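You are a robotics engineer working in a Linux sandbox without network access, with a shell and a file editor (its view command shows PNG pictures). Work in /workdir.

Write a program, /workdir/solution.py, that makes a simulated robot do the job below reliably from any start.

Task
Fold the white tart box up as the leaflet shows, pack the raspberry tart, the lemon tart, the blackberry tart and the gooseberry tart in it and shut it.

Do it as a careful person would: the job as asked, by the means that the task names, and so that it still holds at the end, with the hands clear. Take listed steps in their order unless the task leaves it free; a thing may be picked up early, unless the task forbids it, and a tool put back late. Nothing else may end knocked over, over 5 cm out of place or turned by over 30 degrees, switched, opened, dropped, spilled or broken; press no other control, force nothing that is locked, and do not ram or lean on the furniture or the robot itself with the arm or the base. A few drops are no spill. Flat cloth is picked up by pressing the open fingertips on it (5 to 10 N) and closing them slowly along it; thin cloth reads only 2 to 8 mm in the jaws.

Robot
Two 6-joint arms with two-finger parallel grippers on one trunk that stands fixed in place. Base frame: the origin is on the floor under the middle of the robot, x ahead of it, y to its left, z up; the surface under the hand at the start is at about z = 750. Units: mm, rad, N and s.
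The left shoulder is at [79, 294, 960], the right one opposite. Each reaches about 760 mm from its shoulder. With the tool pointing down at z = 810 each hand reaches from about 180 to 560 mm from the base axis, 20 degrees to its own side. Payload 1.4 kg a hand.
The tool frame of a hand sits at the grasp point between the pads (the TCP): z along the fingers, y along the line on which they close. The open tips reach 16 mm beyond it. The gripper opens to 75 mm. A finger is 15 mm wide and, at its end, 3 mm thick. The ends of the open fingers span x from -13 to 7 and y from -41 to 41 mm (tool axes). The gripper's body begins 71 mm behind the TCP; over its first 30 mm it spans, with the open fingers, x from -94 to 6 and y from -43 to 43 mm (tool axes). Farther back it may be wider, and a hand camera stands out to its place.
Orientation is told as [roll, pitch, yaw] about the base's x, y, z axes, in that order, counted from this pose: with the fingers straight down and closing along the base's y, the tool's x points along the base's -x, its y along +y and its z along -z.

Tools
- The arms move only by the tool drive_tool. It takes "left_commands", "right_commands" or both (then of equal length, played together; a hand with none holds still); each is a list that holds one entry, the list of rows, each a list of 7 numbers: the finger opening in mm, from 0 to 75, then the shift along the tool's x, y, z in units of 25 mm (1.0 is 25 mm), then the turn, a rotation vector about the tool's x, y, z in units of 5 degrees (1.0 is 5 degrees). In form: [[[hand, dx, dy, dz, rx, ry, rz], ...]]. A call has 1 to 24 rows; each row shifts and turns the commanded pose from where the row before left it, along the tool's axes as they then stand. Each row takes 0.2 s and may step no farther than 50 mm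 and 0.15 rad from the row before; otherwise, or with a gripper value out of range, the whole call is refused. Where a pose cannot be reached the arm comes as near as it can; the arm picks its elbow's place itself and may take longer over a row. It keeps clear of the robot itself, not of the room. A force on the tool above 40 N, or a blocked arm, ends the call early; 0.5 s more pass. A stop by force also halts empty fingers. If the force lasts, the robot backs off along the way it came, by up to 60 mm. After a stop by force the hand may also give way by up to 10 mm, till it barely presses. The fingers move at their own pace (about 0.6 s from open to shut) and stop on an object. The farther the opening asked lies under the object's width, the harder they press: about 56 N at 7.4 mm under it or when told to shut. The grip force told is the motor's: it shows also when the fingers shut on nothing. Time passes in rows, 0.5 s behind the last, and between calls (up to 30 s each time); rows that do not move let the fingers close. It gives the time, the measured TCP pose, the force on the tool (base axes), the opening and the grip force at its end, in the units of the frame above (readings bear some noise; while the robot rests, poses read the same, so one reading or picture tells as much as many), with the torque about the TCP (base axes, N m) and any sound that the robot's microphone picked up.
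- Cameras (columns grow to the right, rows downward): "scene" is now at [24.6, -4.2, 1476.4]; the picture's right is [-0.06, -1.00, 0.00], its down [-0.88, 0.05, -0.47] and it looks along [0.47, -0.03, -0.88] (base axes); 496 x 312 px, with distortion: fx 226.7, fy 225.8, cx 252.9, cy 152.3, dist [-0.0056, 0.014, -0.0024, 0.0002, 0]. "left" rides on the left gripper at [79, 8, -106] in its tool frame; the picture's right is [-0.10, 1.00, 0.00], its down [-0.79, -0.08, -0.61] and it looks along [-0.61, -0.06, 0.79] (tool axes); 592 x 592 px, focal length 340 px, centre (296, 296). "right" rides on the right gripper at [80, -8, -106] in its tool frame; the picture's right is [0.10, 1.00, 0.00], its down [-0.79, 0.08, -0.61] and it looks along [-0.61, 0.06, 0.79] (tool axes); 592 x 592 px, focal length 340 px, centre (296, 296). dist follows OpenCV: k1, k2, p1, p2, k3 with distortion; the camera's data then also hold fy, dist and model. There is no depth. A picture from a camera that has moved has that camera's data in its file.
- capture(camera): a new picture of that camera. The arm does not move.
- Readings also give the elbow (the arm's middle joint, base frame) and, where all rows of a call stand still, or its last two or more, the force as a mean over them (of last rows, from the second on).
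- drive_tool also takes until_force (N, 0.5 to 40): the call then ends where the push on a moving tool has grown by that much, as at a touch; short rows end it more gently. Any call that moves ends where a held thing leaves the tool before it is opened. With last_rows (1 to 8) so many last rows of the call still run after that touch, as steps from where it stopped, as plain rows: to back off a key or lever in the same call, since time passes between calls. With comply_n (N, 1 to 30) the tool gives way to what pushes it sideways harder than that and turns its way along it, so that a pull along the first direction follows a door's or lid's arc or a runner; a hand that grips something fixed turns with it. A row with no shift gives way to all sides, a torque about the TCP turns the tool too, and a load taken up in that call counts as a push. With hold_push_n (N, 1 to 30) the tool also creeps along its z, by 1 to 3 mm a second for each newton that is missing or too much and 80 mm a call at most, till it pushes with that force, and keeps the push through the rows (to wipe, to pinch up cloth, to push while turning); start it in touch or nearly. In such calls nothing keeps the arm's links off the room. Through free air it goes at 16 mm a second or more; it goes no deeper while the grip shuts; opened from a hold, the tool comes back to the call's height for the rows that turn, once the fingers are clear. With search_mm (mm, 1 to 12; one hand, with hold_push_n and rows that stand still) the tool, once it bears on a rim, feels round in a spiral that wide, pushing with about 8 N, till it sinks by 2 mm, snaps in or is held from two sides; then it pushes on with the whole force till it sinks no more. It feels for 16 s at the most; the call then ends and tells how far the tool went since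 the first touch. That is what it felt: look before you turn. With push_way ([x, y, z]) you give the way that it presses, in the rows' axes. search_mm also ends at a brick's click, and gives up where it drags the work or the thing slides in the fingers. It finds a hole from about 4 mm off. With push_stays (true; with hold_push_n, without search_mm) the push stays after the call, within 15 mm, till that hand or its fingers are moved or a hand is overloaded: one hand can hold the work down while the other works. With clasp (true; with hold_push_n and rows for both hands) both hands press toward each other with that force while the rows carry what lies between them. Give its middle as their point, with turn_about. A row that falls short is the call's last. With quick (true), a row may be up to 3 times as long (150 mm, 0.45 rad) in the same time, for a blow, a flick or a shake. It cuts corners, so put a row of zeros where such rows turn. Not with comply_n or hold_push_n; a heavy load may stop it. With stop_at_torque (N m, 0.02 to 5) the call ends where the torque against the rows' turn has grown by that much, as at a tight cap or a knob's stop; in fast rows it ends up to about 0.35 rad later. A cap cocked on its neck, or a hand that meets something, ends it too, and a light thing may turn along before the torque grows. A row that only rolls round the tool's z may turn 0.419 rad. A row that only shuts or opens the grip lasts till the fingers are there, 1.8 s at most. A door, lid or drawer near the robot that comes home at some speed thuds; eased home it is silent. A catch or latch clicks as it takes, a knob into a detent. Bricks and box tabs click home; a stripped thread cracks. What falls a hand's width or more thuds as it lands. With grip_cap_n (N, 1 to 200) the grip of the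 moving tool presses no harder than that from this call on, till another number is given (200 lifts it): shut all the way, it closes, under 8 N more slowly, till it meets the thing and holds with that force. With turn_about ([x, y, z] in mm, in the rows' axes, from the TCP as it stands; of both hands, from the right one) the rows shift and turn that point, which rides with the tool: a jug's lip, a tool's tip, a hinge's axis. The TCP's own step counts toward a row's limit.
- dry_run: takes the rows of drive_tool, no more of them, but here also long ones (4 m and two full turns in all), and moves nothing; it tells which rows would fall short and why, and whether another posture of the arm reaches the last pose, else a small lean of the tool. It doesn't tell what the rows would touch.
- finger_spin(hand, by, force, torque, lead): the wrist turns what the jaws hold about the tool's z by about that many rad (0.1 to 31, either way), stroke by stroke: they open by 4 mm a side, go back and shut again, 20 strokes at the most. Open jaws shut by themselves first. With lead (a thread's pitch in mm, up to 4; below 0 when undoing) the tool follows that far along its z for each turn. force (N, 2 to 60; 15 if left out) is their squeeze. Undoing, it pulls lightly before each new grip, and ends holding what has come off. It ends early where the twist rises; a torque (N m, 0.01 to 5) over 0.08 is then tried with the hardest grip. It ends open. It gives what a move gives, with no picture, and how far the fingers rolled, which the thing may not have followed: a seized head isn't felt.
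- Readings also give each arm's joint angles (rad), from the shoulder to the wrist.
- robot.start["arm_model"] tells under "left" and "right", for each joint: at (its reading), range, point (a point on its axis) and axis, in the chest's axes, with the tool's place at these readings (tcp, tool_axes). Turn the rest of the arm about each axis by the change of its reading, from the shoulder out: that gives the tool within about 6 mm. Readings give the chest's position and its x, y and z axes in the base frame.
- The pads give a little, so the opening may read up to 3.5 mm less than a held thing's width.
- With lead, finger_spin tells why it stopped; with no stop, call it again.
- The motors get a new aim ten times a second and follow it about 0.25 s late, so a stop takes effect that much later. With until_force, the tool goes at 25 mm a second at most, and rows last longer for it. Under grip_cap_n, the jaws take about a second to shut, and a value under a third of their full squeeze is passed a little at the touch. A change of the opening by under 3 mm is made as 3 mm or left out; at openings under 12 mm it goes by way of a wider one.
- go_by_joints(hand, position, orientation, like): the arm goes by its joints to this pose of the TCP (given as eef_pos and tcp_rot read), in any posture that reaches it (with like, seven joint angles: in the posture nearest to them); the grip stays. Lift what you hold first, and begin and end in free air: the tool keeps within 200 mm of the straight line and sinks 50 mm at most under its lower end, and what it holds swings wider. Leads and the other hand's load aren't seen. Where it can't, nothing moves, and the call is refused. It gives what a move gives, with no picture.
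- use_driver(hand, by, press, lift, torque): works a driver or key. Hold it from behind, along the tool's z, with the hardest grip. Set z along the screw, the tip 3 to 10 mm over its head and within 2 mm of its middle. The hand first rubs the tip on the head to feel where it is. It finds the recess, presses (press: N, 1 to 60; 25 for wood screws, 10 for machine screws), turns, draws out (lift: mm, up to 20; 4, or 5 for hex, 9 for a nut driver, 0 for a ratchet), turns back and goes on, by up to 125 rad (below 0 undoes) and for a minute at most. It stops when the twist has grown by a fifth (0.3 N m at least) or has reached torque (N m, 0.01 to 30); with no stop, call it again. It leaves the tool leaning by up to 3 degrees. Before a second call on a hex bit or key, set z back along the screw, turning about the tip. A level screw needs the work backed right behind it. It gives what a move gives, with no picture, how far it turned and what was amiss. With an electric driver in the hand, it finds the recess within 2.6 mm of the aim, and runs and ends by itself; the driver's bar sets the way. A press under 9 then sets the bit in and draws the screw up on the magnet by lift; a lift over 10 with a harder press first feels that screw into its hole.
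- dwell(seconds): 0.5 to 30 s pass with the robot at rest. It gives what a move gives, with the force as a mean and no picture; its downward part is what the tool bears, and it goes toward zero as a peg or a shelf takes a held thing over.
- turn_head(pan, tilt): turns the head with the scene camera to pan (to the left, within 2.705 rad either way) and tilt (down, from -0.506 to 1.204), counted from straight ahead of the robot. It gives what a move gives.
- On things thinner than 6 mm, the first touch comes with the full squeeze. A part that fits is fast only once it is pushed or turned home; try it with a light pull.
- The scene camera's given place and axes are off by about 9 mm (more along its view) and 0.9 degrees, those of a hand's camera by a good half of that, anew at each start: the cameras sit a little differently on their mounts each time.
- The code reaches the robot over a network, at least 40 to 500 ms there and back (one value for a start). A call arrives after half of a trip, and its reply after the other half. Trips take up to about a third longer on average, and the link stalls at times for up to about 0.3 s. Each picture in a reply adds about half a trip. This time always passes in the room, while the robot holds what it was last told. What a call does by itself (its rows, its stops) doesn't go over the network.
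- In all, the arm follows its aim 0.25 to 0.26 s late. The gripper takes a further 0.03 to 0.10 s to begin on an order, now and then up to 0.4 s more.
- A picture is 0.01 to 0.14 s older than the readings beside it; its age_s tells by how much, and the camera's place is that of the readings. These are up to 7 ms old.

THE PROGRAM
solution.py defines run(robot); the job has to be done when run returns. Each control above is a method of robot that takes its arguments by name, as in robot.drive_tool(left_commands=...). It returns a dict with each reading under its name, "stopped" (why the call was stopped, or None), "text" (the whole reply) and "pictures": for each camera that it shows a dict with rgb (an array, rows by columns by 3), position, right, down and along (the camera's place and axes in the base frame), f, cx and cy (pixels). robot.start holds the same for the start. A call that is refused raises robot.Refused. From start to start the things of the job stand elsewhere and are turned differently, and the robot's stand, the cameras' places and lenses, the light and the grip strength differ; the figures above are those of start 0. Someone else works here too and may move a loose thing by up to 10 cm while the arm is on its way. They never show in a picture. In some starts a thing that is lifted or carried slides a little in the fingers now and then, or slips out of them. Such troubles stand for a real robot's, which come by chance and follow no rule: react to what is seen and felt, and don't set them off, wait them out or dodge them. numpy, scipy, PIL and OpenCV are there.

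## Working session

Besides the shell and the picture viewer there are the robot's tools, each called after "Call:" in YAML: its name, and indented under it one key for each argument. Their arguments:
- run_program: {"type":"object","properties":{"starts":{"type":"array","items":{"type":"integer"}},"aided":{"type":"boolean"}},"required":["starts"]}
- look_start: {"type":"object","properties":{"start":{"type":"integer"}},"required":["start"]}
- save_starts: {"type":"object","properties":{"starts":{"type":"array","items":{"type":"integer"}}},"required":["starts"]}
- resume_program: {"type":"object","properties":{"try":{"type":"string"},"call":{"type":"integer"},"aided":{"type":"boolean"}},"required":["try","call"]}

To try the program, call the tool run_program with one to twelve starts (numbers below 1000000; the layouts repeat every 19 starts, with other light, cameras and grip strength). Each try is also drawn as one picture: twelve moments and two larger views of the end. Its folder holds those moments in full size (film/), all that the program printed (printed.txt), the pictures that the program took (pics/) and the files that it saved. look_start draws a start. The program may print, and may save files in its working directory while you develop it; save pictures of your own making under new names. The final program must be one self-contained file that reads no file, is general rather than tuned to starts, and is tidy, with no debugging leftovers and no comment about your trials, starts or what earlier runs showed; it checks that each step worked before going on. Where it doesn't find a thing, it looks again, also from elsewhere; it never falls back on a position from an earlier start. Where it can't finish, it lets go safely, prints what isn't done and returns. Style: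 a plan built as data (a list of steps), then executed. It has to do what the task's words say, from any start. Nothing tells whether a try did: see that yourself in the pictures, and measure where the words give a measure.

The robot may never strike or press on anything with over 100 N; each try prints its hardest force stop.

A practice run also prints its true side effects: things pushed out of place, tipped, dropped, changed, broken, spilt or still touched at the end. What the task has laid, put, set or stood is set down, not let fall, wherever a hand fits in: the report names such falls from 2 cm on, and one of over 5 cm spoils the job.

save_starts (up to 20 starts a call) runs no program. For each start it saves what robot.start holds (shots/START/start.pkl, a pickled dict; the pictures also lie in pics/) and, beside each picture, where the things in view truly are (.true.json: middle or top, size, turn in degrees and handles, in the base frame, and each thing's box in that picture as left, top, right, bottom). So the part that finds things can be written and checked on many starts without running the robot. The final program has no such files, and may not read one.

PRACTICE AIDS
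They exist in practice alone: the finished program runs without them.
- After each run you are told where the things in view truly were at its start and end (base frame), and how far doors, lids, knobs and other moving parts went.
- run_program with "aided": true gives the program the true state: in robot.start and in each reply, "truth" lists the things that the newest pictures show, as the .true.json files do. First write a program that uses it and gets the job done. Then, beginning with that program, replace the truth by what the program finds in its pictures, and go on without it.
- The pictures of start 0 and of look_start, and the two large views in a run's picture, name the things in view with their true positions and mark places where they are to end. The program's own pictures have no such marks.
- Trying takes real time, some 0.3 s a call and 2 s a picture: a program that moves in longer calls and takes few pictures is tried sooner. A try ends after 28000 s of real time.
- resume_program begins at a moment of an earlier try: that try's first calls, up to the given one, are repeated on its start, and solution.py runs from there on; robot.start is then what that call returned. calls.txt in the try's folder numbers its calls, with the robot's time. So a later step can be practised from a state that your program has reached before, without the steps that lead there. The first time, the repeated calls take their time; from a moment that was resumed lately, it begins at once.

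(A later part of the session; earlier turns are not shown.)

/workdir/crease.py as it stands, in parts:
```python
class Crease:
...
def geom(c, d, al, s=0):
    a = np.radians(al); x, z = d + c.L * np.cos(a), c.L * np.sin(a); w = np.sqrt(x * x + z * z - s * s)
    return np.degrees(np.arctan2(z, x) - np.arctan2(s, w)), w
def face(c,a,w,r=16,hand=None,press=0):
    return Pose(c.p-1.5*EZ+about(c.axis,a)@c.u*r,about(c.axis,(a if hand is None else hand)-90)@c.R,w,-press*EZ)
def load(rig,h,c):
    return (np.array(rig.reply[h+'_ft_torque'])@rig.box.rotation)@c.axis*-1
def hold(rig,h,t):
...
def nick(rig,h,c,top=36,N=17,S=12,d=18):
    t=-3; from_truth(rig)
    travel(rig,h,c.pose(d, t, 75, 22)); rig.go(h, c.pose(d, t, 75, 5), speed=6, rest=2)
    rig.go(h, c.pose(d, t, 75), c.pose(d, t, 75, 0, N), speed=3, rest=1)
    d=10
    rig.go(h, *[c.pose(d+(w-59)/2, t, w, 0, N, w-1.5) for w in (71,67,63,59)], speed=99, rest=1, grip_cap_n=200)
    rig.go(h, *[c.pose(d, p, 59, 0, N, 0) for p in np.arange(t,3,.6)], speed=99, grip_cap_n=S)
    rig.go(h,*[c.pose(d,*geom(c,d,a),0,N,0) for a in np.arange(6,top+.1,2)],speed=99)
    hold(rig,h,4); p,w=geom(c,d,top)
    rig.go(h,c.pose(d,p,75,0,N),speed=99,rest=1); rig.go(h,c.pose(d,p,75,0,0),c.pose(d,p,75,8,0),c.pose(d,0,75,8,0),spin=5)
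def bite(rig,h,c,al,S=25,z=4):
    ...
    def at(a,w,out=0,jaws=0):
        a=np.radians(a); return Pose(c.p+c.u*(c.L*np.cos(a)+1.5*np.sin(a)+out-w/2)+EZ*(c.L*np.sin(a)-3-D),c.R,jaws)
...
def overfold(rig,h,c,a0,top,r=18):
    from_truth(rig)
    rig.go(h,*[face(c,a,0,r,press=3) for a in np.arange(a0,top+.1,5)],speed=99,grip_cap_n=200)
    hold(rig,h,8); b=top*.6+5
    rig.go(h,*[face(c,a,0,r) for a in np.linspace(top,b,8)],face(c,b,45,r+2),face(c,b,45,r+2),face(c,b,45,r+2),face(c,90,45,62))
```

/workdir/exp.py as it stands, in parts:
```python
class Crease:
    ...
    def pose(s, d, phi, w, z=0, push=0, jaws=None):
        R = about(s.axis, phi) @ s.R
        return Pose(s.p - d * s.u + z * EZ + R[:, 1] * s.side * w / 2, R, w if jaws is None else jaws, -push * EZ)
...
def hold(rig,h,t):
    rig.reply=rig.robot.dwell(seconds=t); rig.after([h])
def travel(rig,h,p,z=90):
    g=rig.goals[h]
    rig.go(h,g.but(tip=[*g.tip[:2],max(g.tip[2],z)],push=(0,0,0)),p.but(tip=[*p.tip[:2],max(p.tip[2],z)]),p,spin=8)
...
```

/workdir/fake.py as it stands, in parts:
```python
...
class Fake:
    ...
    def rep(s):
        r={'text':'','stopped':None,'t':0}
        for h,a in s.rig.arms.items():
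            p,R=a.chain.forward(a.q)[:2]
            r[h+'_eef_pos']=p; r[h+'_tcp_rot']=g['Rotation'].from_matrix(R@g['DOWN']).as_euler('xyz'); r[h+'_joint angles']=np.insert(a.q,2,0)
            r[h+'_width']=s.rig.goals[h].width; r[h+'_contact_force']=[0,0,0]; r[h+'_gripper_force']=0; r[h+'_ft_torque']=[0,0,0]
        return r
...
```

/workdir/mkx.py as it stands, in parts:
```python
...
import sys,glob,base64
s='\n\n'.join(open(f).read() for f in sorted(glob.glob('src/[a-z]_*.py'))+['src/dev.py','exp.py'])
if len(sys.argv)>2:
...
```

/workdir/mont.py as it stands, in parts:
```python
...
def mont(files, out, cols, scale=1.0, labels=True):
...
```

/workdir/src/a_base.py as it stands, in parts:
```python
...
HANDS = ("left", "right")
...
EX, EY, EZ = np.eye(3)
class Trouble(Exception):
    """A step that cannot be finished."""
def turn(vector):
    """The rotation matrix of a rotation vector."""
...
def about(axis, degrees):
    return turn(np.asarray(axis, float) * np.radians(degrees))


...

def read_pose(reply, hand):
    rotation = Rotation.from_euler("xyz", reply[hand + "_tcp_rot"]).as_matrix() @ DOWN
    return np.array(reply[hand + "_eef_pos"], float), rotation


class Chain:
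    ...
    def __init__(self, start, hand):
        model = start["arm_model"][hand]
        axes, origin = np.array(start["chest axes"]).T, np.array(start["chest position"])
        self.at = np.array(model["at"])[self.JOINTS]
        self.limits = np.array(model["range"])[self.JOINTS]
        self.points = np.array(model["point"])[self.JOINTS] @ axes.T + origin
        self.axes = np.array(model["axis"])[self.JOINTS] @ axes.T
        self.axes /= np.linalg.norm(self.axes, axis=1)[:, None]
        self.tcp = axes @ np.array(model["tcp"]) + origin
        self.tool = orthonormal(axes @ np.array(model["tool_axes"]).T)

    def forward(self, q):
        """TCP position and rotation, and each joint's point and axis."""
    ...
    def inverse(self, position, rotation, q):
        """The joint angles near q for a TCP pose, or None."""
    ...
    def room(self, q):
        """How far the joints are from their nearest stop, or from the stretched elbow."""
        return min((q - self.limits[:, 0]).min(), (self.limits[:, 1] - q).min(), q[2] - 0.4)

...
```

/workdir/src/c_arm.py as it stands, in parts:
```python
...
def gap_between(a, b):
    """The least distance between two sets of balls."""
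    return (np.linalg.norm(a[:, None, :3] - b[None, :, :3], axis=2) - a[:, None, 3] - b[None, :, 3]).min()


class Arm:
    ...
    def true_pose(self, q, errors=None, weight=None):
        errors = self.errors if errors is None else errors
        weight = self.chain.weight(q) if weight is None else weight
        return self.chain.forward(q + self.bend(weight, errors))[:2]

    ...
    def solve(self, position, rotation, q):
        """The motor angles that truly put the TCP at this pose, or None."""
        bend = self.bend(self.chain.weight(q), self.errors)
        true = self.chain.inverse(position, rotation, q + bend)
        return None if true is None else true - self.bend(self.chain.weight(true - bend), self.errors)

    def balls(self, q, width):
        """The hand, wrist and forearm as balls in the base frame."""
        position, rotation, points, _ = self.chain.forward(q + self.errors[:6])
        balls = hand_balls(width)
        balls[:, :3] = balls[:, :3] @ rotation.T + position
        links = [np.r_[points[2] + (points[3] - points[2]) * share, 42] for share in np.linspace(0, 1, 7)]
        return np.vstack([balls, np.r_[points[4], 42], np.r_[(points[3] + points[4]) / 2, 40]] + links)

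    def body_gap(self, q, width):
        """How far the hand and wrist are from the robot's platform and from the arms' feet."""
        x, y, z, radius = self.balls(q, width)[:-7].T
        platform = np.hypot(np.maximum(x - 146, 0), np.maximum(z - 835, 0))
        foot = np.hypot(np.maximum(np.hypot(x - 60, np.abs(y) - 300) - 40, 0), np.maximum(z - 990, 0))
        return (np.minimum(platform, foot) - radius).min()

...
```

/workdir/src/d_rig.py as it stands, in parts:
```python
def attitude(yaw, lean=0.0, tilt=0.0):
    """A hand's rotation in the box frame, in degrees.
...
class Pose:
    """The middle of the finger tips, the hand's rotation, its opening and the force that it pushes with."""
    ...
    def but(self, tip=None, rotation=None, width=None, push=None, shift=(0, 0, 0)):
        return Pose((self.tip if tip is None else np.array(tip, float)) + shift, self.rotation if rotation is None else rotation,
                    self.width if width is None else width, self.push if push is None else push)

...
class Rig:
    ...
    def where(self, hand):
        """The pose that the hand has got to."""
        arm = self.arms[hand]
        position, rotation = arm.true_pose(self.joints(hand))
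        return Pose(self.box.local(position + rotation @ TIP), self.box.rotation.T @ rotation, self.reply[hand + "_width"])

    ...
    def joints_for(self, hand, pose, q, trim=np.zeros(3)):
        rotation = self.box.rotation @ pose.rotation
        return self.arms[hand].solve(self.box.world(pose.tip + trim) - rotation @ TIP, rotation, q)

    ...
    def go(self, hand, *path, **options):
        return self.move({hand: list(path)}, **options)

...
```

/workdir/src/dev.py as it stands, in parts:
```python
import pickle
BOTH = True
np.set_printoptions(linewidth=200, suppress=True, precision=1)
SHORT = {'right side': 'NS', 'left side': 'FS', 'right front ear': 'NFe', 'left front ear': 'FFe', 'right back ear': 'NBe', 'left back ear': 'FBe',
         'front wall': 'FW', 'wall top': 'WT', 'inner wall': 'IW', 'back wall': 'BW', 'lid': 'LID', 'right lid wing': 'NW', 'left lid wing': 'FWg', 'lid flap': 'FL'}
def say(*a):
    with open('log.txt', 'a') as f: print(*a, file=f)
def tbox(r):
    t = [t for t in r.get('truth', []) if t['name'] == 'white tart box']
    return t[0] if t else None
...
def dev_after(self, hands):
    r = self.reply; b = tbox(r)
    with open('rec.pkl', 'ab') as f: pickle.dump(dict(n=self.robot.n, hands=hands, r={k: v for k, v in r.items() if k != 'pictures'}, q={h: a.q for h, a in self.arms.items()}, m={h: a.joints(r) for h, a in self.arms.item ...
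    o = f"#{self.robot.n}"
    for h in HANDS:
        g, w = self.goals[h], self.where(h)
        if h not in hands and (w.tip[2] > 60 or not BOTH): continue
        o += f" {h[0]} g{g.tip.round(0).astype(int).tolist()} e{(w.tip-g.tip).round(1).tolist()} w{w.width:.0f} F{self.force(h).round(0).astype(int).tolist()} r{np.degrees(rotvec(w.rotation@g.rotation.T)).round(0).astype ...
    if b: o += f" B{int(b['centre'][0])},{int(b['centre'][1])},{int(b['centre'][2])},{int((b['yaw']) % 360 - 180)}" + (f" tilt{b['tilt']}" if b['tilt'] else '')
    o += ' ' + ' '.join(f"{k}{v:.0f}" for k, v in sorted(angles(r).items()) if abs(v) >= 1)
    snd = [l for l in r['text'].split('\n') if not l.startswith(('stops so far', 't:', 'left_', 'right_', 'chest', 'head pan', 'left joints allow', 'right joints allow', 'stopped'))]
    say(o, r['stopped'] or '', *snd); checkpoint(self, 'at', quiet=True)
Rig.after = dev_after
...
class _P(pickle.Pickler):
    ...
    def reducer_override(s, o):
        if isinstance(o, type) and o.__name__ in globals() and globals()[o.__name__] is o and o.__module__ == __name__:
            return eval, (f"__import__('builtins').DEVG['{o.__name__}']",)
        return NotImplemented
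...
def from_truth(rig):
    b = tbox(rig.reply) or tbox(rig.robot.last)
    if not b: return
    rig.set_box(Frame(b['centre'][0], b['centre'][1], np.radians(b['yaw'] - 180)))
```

```bash
cd /workdir && cat > sim.py <<'E'
"""own offline stand-in (mujoco) for trying motions; not the real simulator"""
import mujoco, numpy as np, pickle, cv2, runpy, os, sys
from scipy.spatial.transform import Rotation as Ro
f=lambda v:' '.join('%.6g'%x for x in np.ravel(v))
def rect(x0,x1,y0,y1): return [(x0,y0),(x1,y0),(x1,y1),(x0,y1)]
mir=lambda P:[(-x,y) for x,y in P]
FE=[(89.5,88),(134,88),(134,127),(124,147.2),(89.5,147.2)]; BE=[(89.5,-88),(134,-88),(134,-124),(124,-144.6),(89.5,-144.6)]
WG=[(81.5,-147),(97,-153),(110,-168),(123,-192),(123,-291),(83,-308),(81.5,-308)]
# name: parent, hinge point, outward, crease length, polygon
PAN={'FS':('B',(86.5,0),(1,0),176,rect(86.5,135.6,-88,88)),'NS':('B',(-86.5,0),(-1,0),176,rect(-135.6,-86.5,-88,88)),
 'FFe':('FS',(110,88),(0,1),45,FE),'NFe':('NS',(-110,88),(0,1),45,mir(FE)),'FBe':('FS',(110,-88),(0,-1),45,BE),'NBe':('NS',(-110,-88),(0,-1),45,mir(BE)),
 'FW':('B',(0,91.6),(0,1),173,rect(-86.5,86.5,91.6,140.5)),'WT':('FW',(0,140.5),(0,1),168,rect(-84,84,140.5,147.3)),'IW':('WT',(0,147.3),(0,1),168,[(-84,147.3),(84,147.3),(81.3,193.6),(-81.3,193.6)]),
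 'BW':('B',(0,-91.7),(0,-1),173,rect(-86.5,86.5,-140.8,-91.7)),'LID':('BW',(0,-140.8),(0,-1),163,rect(-81.5,81.5,-314,-140.8)),
 'FWg':('LID',(81.5,-230),(1,0),161,WG),'NW':('LID',(-81.5,-230),(-1,0),161,mir(WG)),'FL':('LID',(0,-314),(0,-1),152,[(-76,-314),(76,-314),(66,-355),(-66,-355)])}
LONG={'NS':'right side','FS':'left side','NFe':'right front ear','FFe':'left front ear','NBe':'right back ear','FBe':'left back ear','FW':'front wall','WT':'wall top','IW':'inner wall','BW':'back wall','LID':'lid','NW':'right lid wing','FWg':'left lid wing','FL':'lid flap'}
class Sim:
    class Refused(Exception): pass
    def __init__(s,G,box=(350,-206,-19),ang={},rest={},mu=.65,mut=.5,muc=.4,k=.33,err=0,seed=0,imp=30,rho=170,latched=False):
        s.G=G; st=pickle.load(open('/workdir/shots/14/start.pkl','rb')); s.ch={h:G['Chain'](st,h) for h in ('left','right')}; C=G['Chain']
        rng=np.random.default_rng(seed); s.off={h:err*rng.normal(size=6)*[.0015,.001,.001,.003,.003,.003] for h in s.ch}
        meshes=''; 
        def mesh(n,P):
            nonlocal meshes; meshes+=f'<mesh name="{n}" vertex="{f(np.array(P)/1e3)}"/>'
        def panel(n,P):
            mesh(n,[(x,y,z) for x,y in P for z in (-1.5,1.5)]); o=f'<geom name="{n}" type="mesh" mesh="{n}" density="{rho}" friction="{muc}" contype="1" conaffinity="1"/>'
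            for c,(par,p,u,L,Q) in PAN.items():
                if par==n: o+=f'<body name="{c}"><joint name="{c}" pos="{f([p[0]/1e3,p[1]/1e3,0])}" axis="{f([u[1],-u[0],0])}" stiffness="{k*L/176}" damping="{.003*L/176}" armature="2e-5"/>{panel(c,Q)}</body>'
            return o
        world=f'<geom name="table" type="plane" size="2 2 1" pos="0 0 .75" friction="{mut}" priority="1"/><body name="B" pos="{f([box[0]/1e3,box[1]/1e3,.7516])}" euler="0 0 {np.radians(box[2])}"><freejoint/>{panel("B",rect(-86.5,86.5,-91.7,91.6))}</body>'
        act=eq=pairs=''; kp=1/(C.GIVE+C.HIDDEN_GIVE); I=[.3,.3,.15,.01,.01,.004]
        for sg,nm in ((1,'a'),(-1,'b')):
            sec=lambda z,x0,x1,t:[(x,sg*y,16-z) for x in (x0,x1) for y in (0,t)]
            mesh('t'+nm,sec(0,-4,6,2)+sec(20,-20,6,5.2)); mesh('m'+nm,sec(20,-20,6,5.2)+sec(40,-40,6,10)); mesh('u'+nm,sec(40,-40,6,10)+sec(66,-94,6,18)+sec(87,-94,6,19))
        for h,c in s.ch.items():
            o=''
            for i in range(6):
                o+=f'<body gravcomp="1"><inertial pos="{f(c.points[i]/1e3)}" mass=".01" diaginertia="1e-5 1e-5 1e-5"/><joint name="{h}{i}" pos="{f(c.points[i]/1e3)}" axis="{f(c.axes[i])}" ref="{c.at[i]}" armature="{I[i]}" damping="{kp[i]*.07}" frictionloss="{C.FRICTION[i]/C.GIVE[i]}" solreffriction=".004 1" solimpfriction=".99 .99 .001"/>'
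                act+=f'<position joint="{h}{i}" kp="{kp[i]}"/>'
            g=f'contype="2" conaffinity="1" priority="2" friction="{mu}" mass=".02"'
            o+=f'<body name="{h}" gravcomp="1" pos="{f(c.tcp/1e3)}" quat="{f(Ro.from_matrix(c.tool).as_quat()[[3,0,1,2]])}"><geom name="{h}palm" type="box" pos="-.044 0 -.086" size=".05 .043 .015" {g}/><geom name="{h}motor" type="box" pos="-.044 0 -.14" size=".031 .031 .04" {g}/><geom name="{h}cam" type="box" pos=".08 0 -.11" size=".015 .015 .015" {g}/>'
            for sg,nm in ((1,'a'),(-1,'b')):
                o+=f'<body gravcomp="1"><joint name="{h}{nm}" type="slide" axis="0 {sg} 0" range="0 .0375" armature=".5" damping="60" frictionloss="1.5" solreffriction=".004 1" solimpfriction=".99 .99 .001"/>'+''.join(f'<geom name="{h}{p}{nm}" type="mesh" mesh="{p}{nm}" {g}/>' for p in 'tmu')+'</body>'
                pairs+=f'<pair geom1="table" geom2="{h}t{nm}" friction="1.3 1.3"/>'
            world+=o+'</body>'*7; eq+=f'<joint joint1="{h}a" joint2="{h}b" solref=".004 1" solimp=".99 .99 .001"/>'
        for h in s.ch: act+=f'<position joint="{h}a" kp="30400" forcerange="-112 112"/>'
        eq+='<connect name="latch" body1="IW" body2="B" anchor="0 .194 0" active="false" solref=".02 1"/>'
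        s.m=m=mujoco.MjModel.from_xml_string(f'<mujoco><compiler angle="radian"/><option timestep=".002" cone="elliptic" impratio="{imp}" integrator="implicitfast"/><default><geom solref=".004 1" solimp=".97 .995 .001"/><pair solref=".004 1" solimp=".97 .995 .001"/></default><asset>{meshes}</asset><worldbody>{world}</worldbody><contact>{pairs}<exclude body1="B" body2="IW"/><exclude body1="FW" body2="IW"/></contact><equality>{eq}</equality><actuator>{act}</actuator></mujoco>')
        m.eq_data[2][3:6]=[0,.0848,.002]
        s.d=d=mujoco.MjData(m); s.ja=np.array([m.joint(n).qposadr[0] for n in PAN]); s.aa={h:np.array([m.joint(f'{h}{i}').qposadr[0] for i in range(6)]) for h in s.ch}; s.ga={h:m.joint(h+'a').qposadr[0] for h in s.ch}
        for n,a in zip(PAN,s.ja): d.qpos[a]=np.radians(ang.get(n,0)); m.qpos_spring[a]=np.radians(rest.get(n,ang.get(n,0)))
        d.eq_active[2]=latched; s.cmd={}; s.q={}; s.w={}; s.cap={}; s.hist=[]; s.films=[]; s.sound=''
        for j,(h,c) in enumerate(s.ch.items()):
            s.cmd[h]=np.array([230.,400-800*j,930]),G['DOWN']; s.q[h]=c.inverse(*s.cmd[h],c.at); d.qpos[s.aa[h]]=s.q[h]; s.w[h]=75; s.cap[h]=200; d.qpos[s.ga[h]]=d.qpos[s.ga[h]+1]=.0375
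        s.peak=0; s.every=0; s.wait(.3); s.start=dict(st,**s.reply())
        for h in s.ch:
            pic=dict(st['pictures'][h]); p0,r0=G['read_pose'](st,h); p,r=G['read_pose'](s.start,h); T=r@r0.T
            pic['position']=p+T@(pic['position']-p0)
            for k_ in ('right','down','along'): pic[k_]=T@pic[k_]
            s.start['pictures']=dict(s.start['pictures'],**{h:pic})
    def tick(s):
        m,d=s.m,s.d; s.hist.append(({h:q.copy() for h,q in s.q.items()},dict(s.w),{h:d.qpos[s.ga[h]]*2e3 for h in s.ch})); s.hist=s.hist[-14:]
        q,w,_=s.hist[-min(10,len(s.hist))]; old=s.hist[0][2]
        for j,h in enumerate(s.ch):
            d.ctrl[6*j:6*j+6]=q[h]+s.off[h]; now=d.qpos[s.ga[h]]*2e3; t=w[h] if w[h]>0 else -5.4
            m.actuator_forcerange[12+j,0]=-2*min(s.cap[h],56)
            if s.cap[h]<56 and s.slow.get(h): t=max(t,old[h]-s.cap[h]/7.6-.4)
            elif s.cap[h]<56 and d.actuator_force[12+j]<-1.9*s.cap[h] and abs(old[h]-now)<1: s.slow[h]=1
            if w[h]>now: s.slow[h]=0
            d.ctrl[12+j]=t/2e3
        mujoco.mj_step(m,d,10)
        a=d.qpos[s.ja]; r=m.qpos_spring[s.ja]; t=.6*a-.05*np.clip(a/.3,-1,1); r+=np.where(t>r,t-r,np.where(a<r-.05,a+.05-r,0))*.02/3; m.qpos_spring[s.ja]=r
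        A=s.angles()
        if not d.eq_active[2] and A['FW']>80 and A['WT']+A['IW']>172: d.eq_active[2]=1; s.sound='click'
        if s.every and round(d.time/.02)%round(s.every/.02)==0: s.snap()
    slow={}
    def wait(s,t):
        for _ in range(round(t/.02)): s.tick()
    def angles(s): return dict(zip(PAN,np.degrees(s.d.qpos[s.ja])))
    def contacts(s,h=None):
        o=[]; F=np.zeros(6)
        for i,c in enumerate(s.d.contact):
            n=s.m.geom(c.geom1).name,s.m.geom(c.geom2).name; mujoco.mj_contactForce(s.m,s.d,i,F)
            if F[0]>.01: o.append((n,c.pos*1e3,c.frame.reshape(3,3).T@F[:3],np.hypot(F[1],F[2])/F[0]))
        return o
    def wrench(s,h,p):
        F=np.zeros(3); M=np.zeros(3)
        for n,x,fo,_ in s.contacts():
            sg=n[1].startswith(h)-n[0].startswith(h); F+=sg*fo; M+=sg*np.cross(x-p,fo)/1e3
        return F,M
    def reply(s,stopped=None):
        d=s.d; r={'stopped':stopped,'text':s.sound,'t':d.time,'pictures':{}}; s.sound=''; del r['pictures']; C=s.G['Chain']
        for j,(h,c) in enumerate(s.ch.items()):
            q=d.qpos[s.aa[h]]-s.off[h]+d.actuator_force[6*j:6*j+6]*C.HIDDEN_GIVE; p,R=c.forward(q)[:2]; F,M=s.wrench(h,p)
            r.update({h+'_eef_pos':p,h+'_tcp_rot':Ro.from_matrix(R@s.G['DOWN']).as_euler('xyz'),h+'_joint angles':np.insert(q,2,0),h+'_width':max(d.qpos[s.ga[h]]*2e3,0),h+'_contact_force':F,h+'_ft_torque':M,h+'_gripper_force':max(-d.actuator_force[12+j]/2,0)})
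        R=d.body('B').xmat.reshape(3,3)
        r['truth']=[dict(name='white tart box',centre=d.body('B').xpos*1e3,yaw=np.degrees(np.arctan2(R[1,0],R[0,0]))+180,tilt=round(np.degrees(np.arccos(min(R[2,2],1)))))]+[dict(name='white tart box '+LONG[k],now=v) for k,v in s.angles().items()]
        return r
    def drive_tool(s,left_commands=None,right_commands=None,grip_cap_n=None,**o):
        R={h:c[0] for h,c in (('left',left_commands),('right',right_commands)) if c}; turn=s.G['turn']; s.wait(.1)
        if grip_cap_n:
            for h in R: s.cap[h]=grip_cap_n
        for i in range(len(next(iter(R.values())))):
            a=dict(s.q); b={}
            for h in R:
                row=np.array(R[h][i]); p,r=s.cmd[h]; s.cmd[h]=p+r@row[1:4]*25,r@turn(row[4:]*np.radians(5)); b[h]=s.ch[h].inverse(*s.cmd[h],a[h]); s.w[h]=row[0]
            for k in range(10):
                for h in R: s.q[h]=a[h]+(b[h]-a[h])*(k+1)/10
                s.tick()
            F=max(np.linalg.norm(s.wrench(h,0)[0]) for h in s.ch); s.peak=max(s.peak,F)
        s.wait(.5); return s.reply()
    def dwell(s,seconds): s.wait(seconds); return s.reply()
    def capture(s,camera): s.wait(.3); return dict(s.reply(),pictures=s.start['pictures'])
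    def touch(s):
        o={}
        for n,x,F,sl in s.contacts():
            if 'table' not in n or n[1] not in list(PAN)+['B']: o[n]=o.get(n,0)+F
        return ' '.join(f"{a.replace('right','r.').replace('left','l.')}/{b.replace('right','r.').replace('left','l.')}{np.linalg.norm(F):.0f}" for (a,b),F in o.items() if np.linalg.norm(F)>.5)
    views=[(0,0)]; centre=(0,60,40); zoom=1.; size=(200,300)
    def snap(s):
        m,d=s.m,s.d
        if not hasattr(s,'fr'): R=d.body('B').xmat.reshape(3,3).copy(); s.fr=d.body('B').xpos*1e3,R
        ims=[]
        for az,el in s.views:
            V=(Ro.from_euler('z',az,degrees=True)*Ro.from_euler('x',-el,degrees=True)).as_matrix(); im=np.full((*s.size,3),255,np.uint8); L=[]
            for g in range(1,m.ngeom):
                P=m.mesh_vert[m.mesh_vertadr[m.geom_dataid[g]]:][:m.mesh_vertnum[m.geom_dataid[g]]] if m.geom_type[g]==7 else np.array([[x,y,z] for x in(-1,1) for y in(-1,1) for z in(-1,1)])*m.geom_size[g]
                P=(((P@d.geom_xmat[g].reshape(3,3).T+d.geom_xpos[g])*1e3-s.fr[0])@s.fr[1]-s.centre)@V; n=m.geom(g).name
                col=(200,0,0) if n[:4]=='left' else (0,0,220) if n[:5]=='right' else (0,150,0) if n[-1]=='e' else (0,140,220) if n in('FWg','NW','FL') else (170,170,170) if n in ('FS','NS') else (0,0,0)
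                cv2.polylines(im,[cv2.convexHull(((P[:,[0,2]]*[1,-1]*s.zoom+np.array(s.size[::-1])/2)*8).astype(np.int32))],True,col,1,cv2.LINE_AA,3)
            ims.append(im)
        im=np.vstack(ims); cv2.putText(im,'%.1f'%d.time,(2,12),0,.45,(0,0,0),1); cv2.rectangle(im,(0,0),im.shape[1::-1],(120,120,120)); s.films.append(im)
    def show(s,cols=6):
        from mont import mont; mont(s.films,'/workdir/v/a.png',cols)
def load(quiet=False):
    import glob
    src='\n\n'.join(open('/workdir/'+x).read() for x in sorted(glob.glob('src/[a-z]_*.py',root_dir='/workdir'))+['src/dev.py','crease.py']); G={'__name__':'sol'}; exec(compile(src,'sol','exec'),G)
    G['checkpoint']=lambda *a,**k:None; G['REC']=False; G['say']=(lambda *a:None) if quiet else (lambda *a:print(*a,'|',G['SIM'].touch())); return G
def make(G,**k):
    S=G['SIM']=Sim(G,**k); rig=G['Rig'](G['Spy'](S))
    for a in rig.arms.values(): a.errors=a.errors*0
    G['from_truth'](rig); rig.goals={h:rig.where(h) for h in rig.goals}; rig.park={h:p for h,p in rig.goals.items()}; return S,rig
E
sed -i "s/^    with open('rec.pkl'/    if REC:\n      with open('rec.pkl'/; s/^BOTH = True/BOTH = REC = True/" src/dev.py
cat > s1.py <<'E'
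from sim import *; import time
G=load(); globals().update(G); S,rig=make(G); t=time.time(); h='right'
c=Crease('FS',[86.5, 0], [1, 0], 49, True)
nick(rig,h,c); r=bite(rig,h,c,17); overfold(rig,h,c,90,135,r)
print(time.time()-t,S.d.time)
E
python3 s1.py
```

```text
#1 r g[106,0,23] e[-0.1,0.1,-0.1] w75 F[0,0,0] r[0,0,0] M[0,0,0] G0 B349,-205,751,-18    | 
#2 r g[106,0,6] e[-0.1,0.1,-0.0] w75 F[0,0,0] r[0,0,0] M[0,0,0] G0 B349,-205,751,-18    | 
#3 r g[106,0,1] e[-0.0,0.0,0.1] w75 F[-2,0,18] r[0,0,0] M[3,-72,-2] G0 B349,-205,751,-18    | table/r.tb18
#4 r g[106,0,1] e[2.7,1.1,-0.3] w58 F[3,0,19] r[0,-1,0] M[-10,49,-4] G5 B352,-206,751,-19    | B/r.ta20 FS/r.tb5
#5 r g[106,0,4] e[2.8,1.0,0.1] w57 F[2,0,17] r[0,0,0] M[-8,42,-6] G12 B352,-206,751,-19 FS7   | B/r.ta19 FS/r.tb12
#6 r g[101,0,17] e[1.9,1.9,-2.0] w42 F[5,-1,11] r[1,0,0] M[-6,-3,2] G0 B350,-205,751,-18 FS7   | B/r.ta12
#7 r g[101,0,17] e[-16.9,1.2,-10.6] w9 F[-1,1,13] r[1,5,0] M[-3,-3,0] G0 B348,-205,751,-18 FS7   | B/r.ta13
#8 r g[109,0,22] e[0.6,1.5,0.6] w74 F[3,0,16] r[0,0,1] M[-6,25,1] G0 B348,-205,751,-18 FS7   | B/r.ta16
#9 r g[114,0,11] e[0.0,-0.0,-0.0] w75 F[0,0,0] r[0,0,0] M[0,0,0] G0 B348,-205,751,-18 FS7   | 
#10 r g[108,0,4] e[0.1,0.0,0.0] w75 F[0,0,0] r[0,0,0] M[0,0,0] G0 B348,-205,751,-18 FS7   | 
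#11 r g[112,0,4] e[2.1,0.8,0.9] w0 F[0,0,0] r[0,0,1] M[0,0,0] G25 B310,-198,751,-14 FS7   | 
#12 r g[117,0,10] e[0.2,0.1,-0.1] w0 F[0,0,0] r[0,0,0] M[0,0,0] G25 B310,-198,751,-14 FS7   | 
#13 r g[115,0,23] e[0.3,0.2,-0.0] w0 F[0,0,0] r[0,0,1] M[0,0,0] G25 B310,-198,751,-14 FS7   | 
#14 r g[86,0,39] e[-0.2,0.2,-0.1] w0 F[0,0,0] r[0,0,0] M[0,0,0] G25 B310,-198,751,-14 FS7   | 
#15 r g[59,0,29] e[-5.6,-0.3,-6.3] w0 F[0,0,0] r[0,2,1] M[0,0,0] G26 B310,-198,751,-14 FS7   | 
#16 r g[59,0,29] e[-5.7,-0.6,-6.4] w0 F[0,0,0] r[0,2,0] M[0,0,0] G26 B310,-198,751,-14 FS7   | 
#17 r g[86,0,64] e[-0.0,0.0,0.0] w45 F[0,0,0] r[0,0,0] M[0,0,0] G1 B310,-198,751,-14 FS7   | 
6.742267847061157 51.70000000001722
```

```bash
cd /workdir && cat > s1.py <<'E'
from sim import *; import time
G=load(True); globals().update(G); h='right'
c=Crease('FS',[86.5, 0], [1, 0], 49, True)
for mu,imp in ((.65,100),(.8,30),(.8,100),(1,10),(1,30),(1,100)):
    S,rig=make(G,mu=mu,imp=imp); o=[]
    G['say']=lambda *a:o.append('%.0f/%.0f/%.0f'%(S.angles()['FS'],rig.reply['right_width'],S.d.body('B').xpos[0]*1e3))
    nick(rig,h,c); r=bite(rig,h,c,17); print(mu,imp,*o[3:7],'|',*o[10:])
E
python3 s1.py; echo real 0/59/347 7/59/347 40/55/347 17/5/346 '|' 17/43/337 28/20/334 42/12/331 23/0/309
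```

```text
0.65 100 1/58/353 7/58/353 7/43/351 7/10/350 | 15/16/339 7/0/336 7/0/336 7/0/336
0.8 30 1/59/353 7/58/353 8/47/352 8/14/348 | 16/19/339 16/11/339 8/0/337 8/0/337
0.8 100 1/59/353 7/58/353 9/48/352 9/15/351 | 16/19/340 19/14/340 28/8/340 12/0/311
1 10 1/58/352 7/55/352 31/46/346 11/18/346 | 18/21/336 16/12/335 10/0/329 10/0/329
1 30 0/59/352 7/57/352 33/50/349 10/16/348 | 18/22/338 20/16/338 28/9/338 12/0/305
1 100 0/59/352 7/58/352 37/53/351 11/26/344 | 19/23/335 22/18/335 34/11/335 43/8/313
real 0/59/347 7/59/347 40/55/347 17/5/346 | 17/43/337 28/20/334 42/12/331 23/0/309
```

```bash
cd /workdir && ls runs/034_start14 | grep -v ck_; cat > s2.py <<'E'
from sim import *; import time
G=load(True); globals().update(G); h='right'
c=Crease('FS',[86.5, 0], [1, 0], 49, True)
def pinch(rig,h,c,d,a0,a1,t,N,S,wait,most=30):
    sp=lambda d,a,p:(d+c.L*np.cos(a)+1.5*np.sin(a))*np.cos(p)+(c.L*np.sin(a)-1.5-1.5*np.cos(a))*np.sin(p)
    span=lambda d:sp(d,np.radians(a0),np.radians(t))
    rig.go(h,c.pose(d,t,span(d) if a0 else d+c.L,0,N,0),spin=99,speed=4,rest=4,grip_cap_n=S)
    w=rig.reply[h+'_width']+1.5; d=max(w-(span(0) if a0 else c.L),0)
    s=max(c.L*np.sin(np.radians(a0))-1.5-w*np.sin(np.radians(t)),0) if a0 else 0
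    path=[geom(c,d,a,s) for a in np.arange(a0+2,a1+.1,2)]; path=[p for p in path if p[0]<=most]
    rig.go(h,*[c.pose(d,*p,0,N,0) for p in path],speed=99); hold(rig,h,wait)
    return d,path[-1]
for mu,mut,imp in ((1,.5,100),(1,.3,100),(1,.5,500),(.8,.5,500)):
    S,rig=make(G,mu=mu,mut=mut,imp=imp); o=[]; N=21; d=21;t=-3
    G['say']=lambda *a:o.append('%.0f/%.0f/%.0f'%(S.angles()['FS'],rig.reply['right_width'],S.d.body('B').xpos[0]*1e3))
    travel(rig,h,c.pose(d, t, 75, 5)); rig.go(h, c.pose(d, t, 75), c.pose(d, t, 75, 0, N), speed=3, rest=1)
    for a0,a1,wait in ((0,30,2),(14,62,4)):
        d1,(p,w)=pinch(rig,h,c,d,a0,a1,t,N,12,wait)
        rig.go(h,c.pose(d,p,75,0,N),speed=99,rest=1); t=0; rig.go(h,c.pose(d,t,75,0,N),spin=4,rest=1)
    print(mu,mut,imp,*o[2:])
E
python3 s2.py; echo real 1/71/351 35/66/351 35/66/351 14/74 14/74 16/68/351 43/49/336 40/45/331 20/73/330 15
```

```text
calls.txt
film
film.png
log.txt
printed.txt
rec.pkl
solution.py
1 0.5 100 0/65/352 34/62/352 33/62/352 12/74/352 13/75/352 13/63/352 49/57/350 33/47/336 21/74/336 16/75/336
1 0.3 100 1/65/352 34/62/352 34/62/352 13/74/351 13/75/351 13/63/350 52/57/350 39/46/335 21/74/335 20/75/334
1 0.5 500 0/66/352 34/63/352 34/63/352 12/74/352 13/75/352 13/65/352 52/58/352 33/47/336 21/74/336 16/75/336
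0.8 0.5 500 0/66/352 34/63/352 11/54/349 11/74/349 11/75/349 12/59/348 46/55/348 33/47/339 18/74/339 15/75/338
real 1/71/351 35/66/351 35/66/351 14/74 14/74 16/68/351 43/49/336 40/45/331 20/73/330 15
```

```bash
cd /workdir && sed -i 's/mu=.65,mut=.5,muc=.4,k=.33,err=0,seed=0,imp=30/mu=1.,mut=.5,muc=.4,k=.33,err=0,seed=0,imp=150/' sim.py && cat >> sim.py <<'E'
def pmap(fn,jobs):
    import multiprocessing as mp
    with mp.get_context('fork').Pool(2) as p: return p.starmap(fn,jobs,1)
E
cat > s3.py <<'E'
from sim import *; import time
G=load(True); globals().update(G); h='right'
c=Crease('FS',[86.5, 0], [1, 0], 49, True)
def bite2(rig,h,c,al,S=30,z=4,top=85,sink=0,step=2.0):
    D=c.L*np.sin(np.radians(al))-z
    span=lambda a: D/np.tan(np.radians(a))+3/np.sin(np.radians(a))
    def at(a,w,out=0,jaws=0,push=0):
        a=np.radians(a); return Pose(c.p+c.u*(c.L*np.cos(a)+1.5*np.sin(a)+out-w/2)+EZ*(c.L*np.sin(a)-3-D),c.R,jaws,-push*EZ)
    p=at(al,75,12,75); rig.go(h,p.but(shift=EZ*30)); rig.go(h,p,speed=5)
    rig.go(h,at(al,span(al)),speed=4,rest=3,grip_cap_n=S)
    rig.go(h,*[at(a,span(a),push=sink) for a in np.arange(al,top+.1,step)],speed=99,grip_cap_n=200)
def pin2(rig,h,c,al,S=7,N=19,d=20,most=33):
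    p=c.pose(d,0,75); rig.go(h,p.but(shift=EZ*30)); rig.go(h,p,c.pose(d,0,75,0,N),speed=4)
    w=d+c.L*np.cos(np.radians(al)); rig.go(h,c.pose(d,0,w,0,N,0),speed=99,rest=6,grip_cap_n=S)
    d=rig.reply[h+'_width']-c.L*np.cos(np.radians(al)); s=c.L*np.sin(np.radians(al))-2
    path=[geom(c,d,a,s) for a in np.arange(al+2,90,2)]; path=[p for p in path if p[0]<=most]
    rig.go(h,*[c.pose(d,*p,0,N,0) for p in path],speed=99)
def trial(name,kw,a,seed):
    S,rig=make(G,ang={'FS':a},err=1,seed=seed,mu=[1,.85,1.1][seed%3],mut=[.5,.35,.6][seed%3])
    globals()[name](rig,h,c,17,**kw); hold(rig,h,4); x=S.angles()['FS']
    return '%3.0f(%2.0f)'%(x,S.peak)
for name,kw in (('bite2',{}),('bite2',dict(sink=8)),('bite2',dict(sink=8,top=65)),('bite2',dict(sink=14,top=75,step=3)),('pin2',{}),('pin2',dict(S=5,N=22)),('pin2',dict(S=5,N=22,most=27))):
    print(name,kw,*pmap(trial,[(name,kw,a,s) for s,a in enumerate((13,13,13,17,17,17,21,21))]))
E
time python3 s3.py
```

```text
Traceback (most recent call last):
  File "/workdir/s3.py", line 23, in <module>
    print(name,kw,*pmap(trial,[(name,kw,a,s) for s,a in enumerate((13,13,13,17,17,17,21,21))]))
                   ~~~~^^^^^^^^^^^^^^^^^^^^^^^^^^^^^^^^^^^^^^^^^^^^^^^^^^^^^^^^^^^^^^^^^^^^^^^
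  File "/workdir/sim.py", line 144, in pmap
    with mp.get_context('fork').Pool(2) as p: return p.starmap(fn,jobs,1)
                                                     ~~~~~~~~~^^^^^^^^^^^
_pickle.PicklingError: Can't pickle <function trial at 0x7f44f8b49300>: import of module 'sol' failed

real	0m0.672s
user	0m0.728s
sys	0m0.108s
```

```bash
cd /workdir && sed -i "s/G={'__name__':'sol'}/G={'__name__':'__main__'}/" sim.py && time python3 s3.py 2>&1 | tail -12
```

```text
bite2 {}  85(16)  88(20)  88(18)  88(17)  87(18)  87(18)  88(31)  87(25)
bite2 {'sink': 8}  73(21)  77(23)  87(22)  87(24)  88(24)  88(24)  88(28)  87(28)
bite2 {'sink': 8, 'top': 65}  55(21)  65(23)  62(22)  84(24)  85(24)  85(24)  88(24)  86(27)
bite2 {'sink': 14, 'top': 75, 'step': 3}  52(25)  57(27)  59(29)  86(29)  86(29)  86(27)  88(37)  87(32)
pin2 {}  58(21)  61(22)  60(29)  68(22)  63(22)  68(20)  71(22)  68(25)
pin2 {'S': 5, 'N': 22}  58(24)  61(30)  60(31)  68(22)  63(25)  68(29)  71(27)  68(28)
pin2 {'S': 5, 'N': 22, 'most': 27}  50(23)  53(24)  53(31)  60(22)  54(24)  57(29)  62(27)  59(26)
real	1m37.409s
user	3m7.416s
sys	0m0.383s
```

```bash
cd /workdir && python3 - <<'E'
s=open('crease.py').read()
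s=s[:s.index('def bite')].replace('top=36','top=32')
s+='''def bite(rig,h,c,al,z=4,S=30,top=86):
    from_truth(rig); D=c.L*np.sin(np.radians(al))-z
    span=lambda a: D/np.tan(np.radians(a))+3/np.sin(np.radians(a))
    def at(a,w,out=0,jaws=0):
        a=np.radians(a); return Pose(c.p+c.u*(c.L*np.cos(a)+1.5*np.sin(a)+out-w/2)+EZ*(c.L*np.sin(a)-3-D),c.R,jaws)
    rig.go(h,at(al,75,12,75),speed=5,rest=1)
    rig.go(h,at(al,span(al)),speed=4,rest=3,grip_cap_n=S)
    rig.go(h,*[at(a,span(a)) for a in np.arange(al,top+.1,2 if al<30 else 4)],speed=99,grip_cap_n=200)
    return c.L-D
def let_go(rig,h,c,a0,b,r):
    rig.go(h,*[face(c,a,0,r) for a in np.linspace(a0,b,8)],face(c,b,60,r+2),face(c,b,60,r+2),face(c,b,60,r+2),face(c,90,60,r+2).but(shift=c.u*15*(b<70)),spin=8)
def overfold(rig,h,c,top,r):
    rig.go(h,*[face(c,a,0,r,press=3) for a in np.arange(90,top+.1,4)],speed=99)
    hold(rig,h,8); let_go(rig,h,c,top,top*.6+3,r); rig.go(h,rig.goals[h].but(tip=[*rig.goals[h].tip[:2],70]))
def wall(rig,h,c,top):
    nick(rig,h,c); r=bite(rig,h,c,16); hold(rig,h,3); let_go(rig,h,c,86,60,r)
    r=bite(rig,h,c,45,14); overfold(rig,h,c,top,r)
def margin(rig,h,poses,other=None):
    arm=rig.arms[h]; o=rig.arms[[x for x in HANDS if x!=h][0]]; q=arm.q; m=1e9
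    ob=o.balls(o.q if other is None else other,20)
    for i,p in enumerate(poses):
        q=rig.joints_for(h,p,q) if i else first_joints(rig,h,p)
        if q is None: return -99,None
        m=min(m,np.degrees(arm.chain.room(q))*2,arm.body_gap(q,p.width)-30,gap_between(arm.balls(q,p.width),ob)-28)
    return m,q
def first_joints(rig,h,p):
    arm=rig.arms[h]; W=rig.box.world(p.tip)-rig.box.rotation@p.rotation[:,2]*180-arm.chain.points[0]
    q=rig.joints_for(h,p,np.array([np.arctan2(W[1],W[0]),.6,1.5,.9,1.57,0]))
    if q is not None: q[5]=(q[5]+np.pi)%(2*np.pi)-np.pi
    return q
def reach_to(rig,h,p,z=90):
    """turns the hand the way that its wrist allows"""
    g=rig.goals[h]; arm=rig.arms[h]; a=g.but(tip=[*g.tip[:2],max(g.tip[2],z)],push=(0,0,0)); b=p.but(tip=[*p.tip[:2],max(p.tip[2],z)])
    qa,qb=rig.joints_for(h,a,arm.q),first_joints(rig,h,b); mid=[]
    if qb is None: raise Trouble('no reach')
    if qa is not None:
        for s in (1/3,2/3):
            P,R=arm.true_pose(qa+(qb-qa)*s); t=a.tip+(b.tip-a.tip)*s; mid.append(Pose(t,rig.box.rotation.T@R,a.width+(b.width-a.width)*s))
    rig.go(h,a,*mid,b,p,spin=7.5)
travel=reach_to
def ear_path(sx,sy,flip,top=140,r=32,z=33):
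    P=[]
    for b in np.arange(0,top+1,10):
        R=about(EZ,b*sx*sy); P.append(Pose(np.array([86.5*sx,88*sy,z])+R@EY*sy*r,R@attitude(90+180*flip),0))
    return P
def ear(rig,h,sx,sy,top=140):
    from_truth(rig)
    m,P=max(((margin(rig,h,P)[0],P) for P in (ear_path(sx,sy,f,top) for f in (0,1))),key=lambda x:x[0]); say('ear margin',round(m))
    p=P[0].but(width=50,shift=EX*sx*8)
    travel(rig,h,p.but(shift=EZ*35)); rig.go(h,p,speed=7); rig.go(h,P[0],speed=3,rest=3,grip_cap_n=200)
    rig.go(h,*P,spin=6); hold(rig,h,7)
    k=int(top*.6/10+.5); rig.go(h,*P[:k-1:-1],P[k].but(width=30),P[k].but(width=30),P[k].but(width=30,shift=EZ*40),spin=7,speed=15)
def pin(rig,h,tip,R,N=10,w=0):
    p=Pose(tip,R,w); travel(rig,h,p.but(shift=EZ*20)); rig.go(h,p,p.but(push=-N*EZ),speed=6,rest=1)
def unpin(rig,h,z=60):
    g=rig.goals[h].but(push=(0,0,0)); rig.go(h,g,g.but(shift=EZ*z),speed=12)
'''
open('crease.py','w').write(s)
E
cat > s4.py <<'E'
from sim import *
G=load(True); globals().update(G); h='right'
for box in ((360,-240,20),(360,-240,5),(360,-240,-10),(360,-240,-25),(400,-200,0),(400,-200,-20),(400,-300,0),(340,-300,0),(340,-160,-20),(340,-160,10)):
    S,rig=make(G,box=box); o=[]
    for sx,sy in ((1,1),(-1,1),(1,-1),(-1,-1)):
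        o.append(max(round(margin(rig,h,ear_path(sx,sy,f))[0]) for f in (0,1)))
    o.append('|')
    for c in (Crease('FS',[86.5,0],[1,0],49),Crease('NS',[-86.5,0],[-1,0],49),Crease('FWg',[81.5,-240],[1,0],41.5),Crease('NW',[-81.5,-240],[-1,0],41.5),Crease('FL',[0,-314],[0,-1],41),Crease('IW',[0,144],[0,1],49)):
        best=0
        for f in (0,1):
            cc=Crease(c.key,c.p[:2],c.u[:2],c.L,f)
            for top in range(100,156,5):
                if margin(rig,h,[cc.pose(18,0,75,20),cc.pose(10,27,59),face(cc,90,0,25),face(cc,top,0,25)])[0]>4: best=max(best,top)
        o.append(best)
    print(box,*o)
E
python3 s4.py
```

```text
(360, -240, 20) 48 11 21 87 | 150 140 155 120 155 155
(360, -240, 5) 25 47 44 67 | 150 140 155 130 155 155
(360, -240, -10) 3 73 67 33 | 155 140 150 0 155 155
(360, -240, -25) -19 46 91 4 | 155 140 135 0 0 155
(400, -200, 0) 11 87 63 80 | 155 130 155 130 155 155
(400, -200, -20) -19 48 83 30 | 155 135 145 0 155 155
(400, -300, 0) 36 92 36 92 | 150 130 155 120 155 155
(340, -300, 0) 33 44 33 44 | 145 0 155 130 155 155
(340, -160, -20) -34 26 91 0 | 155 145 130 0 0 155
(340, -160, 10) 10 17 60 58 | 150 140 155 135 155 155
```

```bash
cd /workdir && cat > s5.py <<'E'
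from sim import *
G=load(); globals().update(G); h='right'
S,rig=make(G,box=(390,-250,5),ang={'FS':78,'NS':74})
def press_ear(rig,h,sx,sy,N):
    from_truth(rig)
    m,P=max(((margin(rig,h,P)[0],P) for P in (ear_path(sx,sy,f) for f in (0,1))),key=lambda x:x[0])
    p=P[0].but(width=50,shift=EX*sx*8)
    travel(rig,h,p.but(shift=EZ*35)); rig.go(h,p,speed=7); rig.go(h,P[0],speed=3,rest=3,grip_cap_n=200)
    rig.go(h,*[p.but(push=-N*EZ) for p in P],spin=6); hold(rig,h,7)
    k=8; rig.go(h,*P[:k-1:-1],P[k].but(width=30),P[k].but(width=30),P[k].but(width=30,shift=EZ*40),spin=7,speed=15)
press_ear(rig,h,1,1,15); press_ear(rig,h,-1,-1,15)
E
python3 s5.py | cut -c1-220
```

```text
#1 r g[94,120,68] e[-0.0,0.0,-0.0] w50 F[0,0,0] r[0,0,0] M[0,0,0] G0 B389,-249,751,5 FS78 NS74   | 
#2 r g[94,120,33] e[0.0,0.0,-0.0] w50 F[0,0,0] r[0,0,0] M[0,0,0] G0 B389,-249,751,5 FS78 NS74   | 
#3 r g[86,120,33] e[-0.3,1.0,3.3] w0 F[0,1,4] r[0,0,0] M[-26,-26,-46] G36 B393,-254,751,7 FFe-2 FS90 NS74   | FFe/r.ta33 FFe/r.tb35
#4 r g[55,82,33] e[14.4,-2.9,-5.6] w2 F[4,-1,12] r[-1,-3,0] M[15,-12,-25] G54 B598,-245,755,84 tilt2 BW-3 FFe20 FS88 FW2 LID-1 NFe3 NS73   | FFe/WT4 FFe/r.ta68 FFe/r.tb75 NFe/FW10
#5 r g[66,63,33] e[17.0,7.2,-6.7] w2 F[3,0,9] r[2,-4,0] M[14,1,-20] G54 B626,-149,755,118 tilt2 BW-3 FFe26 FS89 FW2 LID-1 NFe1 NS73   | FFe/WT2 FFe/r.ta70 FFe/r.tb75 NFe/FW8
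#6 r g[66,63,33] e[9.3,6.8,-9.5] w2 F[0,0,0] r[2,-2,1] M[-5,-6,0] G54 B623,-128,751,127 FFe17 FS89 NS74   | FFe/r.ta78 FFe/r.tb77
#7 r g[55,94,73] e[-0.0,0.2,0.0] w30 F[0,0,0] r[0,0,0] M[0,0,0] G1 B633,-156,751,129 FFe-3 FS78 NS74   | Traceback (most recent call last):
  File "/workdir/s5.py", line 11, in <module>
    press_ear(rig,h,1,1,15); press_ear(rig,h,-1,-1,15)
                             ~~~~~~~~~^^^^^^^^^^^^^^^^
  File "/workdir/s5.py", line 8, in press_ear
    travel(rig,h,p.but(shift=EZ*35)); rig.go(h,p,speed=7); rig.go(h,P[0],speed=3,rest=3,grip_cap_n=200)
    ~~~~~~^^^^^^^^^^^^^^^^^^^^^^^^^^
  File "sol", line 695, in reach_to
Trouble: no reach
```

```bash
cd /workdir && cat >> crease.py <<'E'
def front_point(g,u,r,off=3.5):
    """a point over the inner wall's outer face for the front wall's angle g and the upper creases' sum u"""
    d=lambda a:np.array([0,np.cos(np.radians(a)),np.sin(np.radians(a))])
    h0=np.array([0,91.6,1.5]); h1=h0+48.9*d(g); h2=h1+6.8*d(g+u/2)
    return h2+r*d(g+u)+off*d(g+u-90),h0,(h1+h2)/2
def front_push(g,u,r,Mg,Mu):
    p,h0,h1=front_point(g,u,r); A=np.array([[-(p-h)[2],(p-h)[1]] for h in (h0,h1)])
    return np.r_[0,np.linalg.solve(A.T@A+30*np.eye(2),A.T@[Mg,Mu])*1000]
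def left_R(phi,flip=False): c=Crease('',[0,0],[0,1],1,flip); return about(c.axis,phi)@c.R
def plough(rig,path,r=34,phi=-48,flip=False):
    h='left'; R=left_R(phi,flip); from_truth(rig)
    p=Pose([0,212,5],R,0); travel(rig,h,p.but(shift=EZ*25),60); rig.go(h,p,p.but(tip=[0,180,4]),speed=5)
    for seg,wait in path:
        P=[Pose(front_point(g,u,r)[0],R,0,front_push(g,u,r,Mg,Mu)) for g,u,Mg,Mu in seg]
        rig.go(h,*P,speed=5)
        if wait: hold(rig,h,wait)
E
cat > s6.py <<'E'
from sim import *
G=load(); globals().update(G); h='right'
S,rig=make(G,box=(390,-250,5),ang={'FS':76,'NS':74,'FFe':82,'NFe':82,'FBe':82,'NBe':82,'WT':8,'IW':8})
pin(rig,h,[0,-30,3],attitude(0),15)
S.every=1.2; S.centre=(0,100,50); S.views=[(90,0)]; S.zoom=1.3; S.size=(170,260)
plough(rig,[([(15,26,.08,.04),(45,48,.2,.09),(70,60,.28,.11),(92,70,.33,.12)],5),([(90,95,.23,.17),(85,120,.2,.2),(80,140,.17,.22)],7)])
g=rig.goals['left'].but(push=(0,0,0)); rig.go('left',g,g.but(shift=[0,30,50]),g.but(shift=[0,100,70]),speed=8,rest=3)
S.films=S.films[3:18]+S.films[22::2]; S.show(6)
E
python3 s6.py | cut -c1-250 | sed 's/ r g.*B3/ B3/'
```

```text
#1 B389,-249,751,5 FBe82 FFe82 FS76 IW8 NBe82 NFe82 NS74 WT8   | 
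#2 B389,-249,751,5 FBe82 FFe82 FS76 IW8 NBe82 NFe82 NS74 WT8   | B/r.ta8 B/r.tb8
#3 l g[0,212,30] e[-0.5,0.3,-0.4] w0 F[0,0,0] r[0,0,0] M[0,0,0] G26 B389,-249,751,5 FBe82 FFe82 FS76 IW8 NBe82 NFe82 NS74 WT8   | B/r.ta9 B/r.tb9
#4 l g[0,180,4] e[0.3,1.1,-1.1] w0 F[0,1,0] r[0,0,0] M[0,0,1] G26 B389,-249,751,5 FBe82 FFe82 FS76 IW10 NBe82 NFe82 NS74 WT10   | B/r.ta9 B/r.tb9 IW/l.tb1
#5 l g[0,107,80] e[0.5,-5.4,6.0] w0 F[0,0,0] r[-2,0,0] M[0,0,0] G26 B385,-251,751,7 FBe82 FFe82 FS76 FW10 IW11 NBe82 NFe82 NS74 WT12   | B/r.ta10 B/r.tb10
#6 l g[0,55,70] e[1.9,-5.1,3.0] w0 F[0,0,0] r[-1,-1,0] M[0,0,0] G26 B385,-251,751,7 FBe82 FFe82 FS76 FW10 IW11 NBe82 NFe82 NS74 WT12   | B/r.ta10 B/r.tb10
#7 l g[0,55,70] e[2.0,-5.2,2.9] w0 F[0,0,0] r[-1,-1,0] M[0,0,0] G26 B385,-251,751,7 FBe82 FFe82 FS76 FW10 IW11 NBe82 NFe82 NS74 WT12   | B/r.ta6 B/r.tb6
#8 l g[0,66,34] e[-11.8,7.7,-9.9] w0 F[-4,0,6] r[2,2,-1] M[9,-23,5] G26 B385,-251,751,7 FBe82 FFe73 FS90 FW5 IW11 NBe82 NFe82 NS74 WT12   | B/r.ta9 B/r.tb9 FFe/FW2 FFe/l.ma7
#9 l g[0,66,34] e[-12.2,8.8,-10.5] w0 F[-3,1,5] r[2,2,-1] M[7,-20,8] G26 B385,-251,751,7 FBe82 FFe71 FS91 FW1 IW11 NBe82 NFe82 NS74 WT12   | B/r.ta9 B/r.tb9 FFe/FW1 FFe/l.ma6
#10 l g[0,166,104] e[-0.0,0.0,-0.0] w0 F[0,0,0] r[0,0,0] M[0,0,0] G26 B385,-251,751,7 FBe82 FFe75 FS76 FW5 IW11 NBe82 NFe82 NS74 WT12   | B/r.ta10 B/r.tb10
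```

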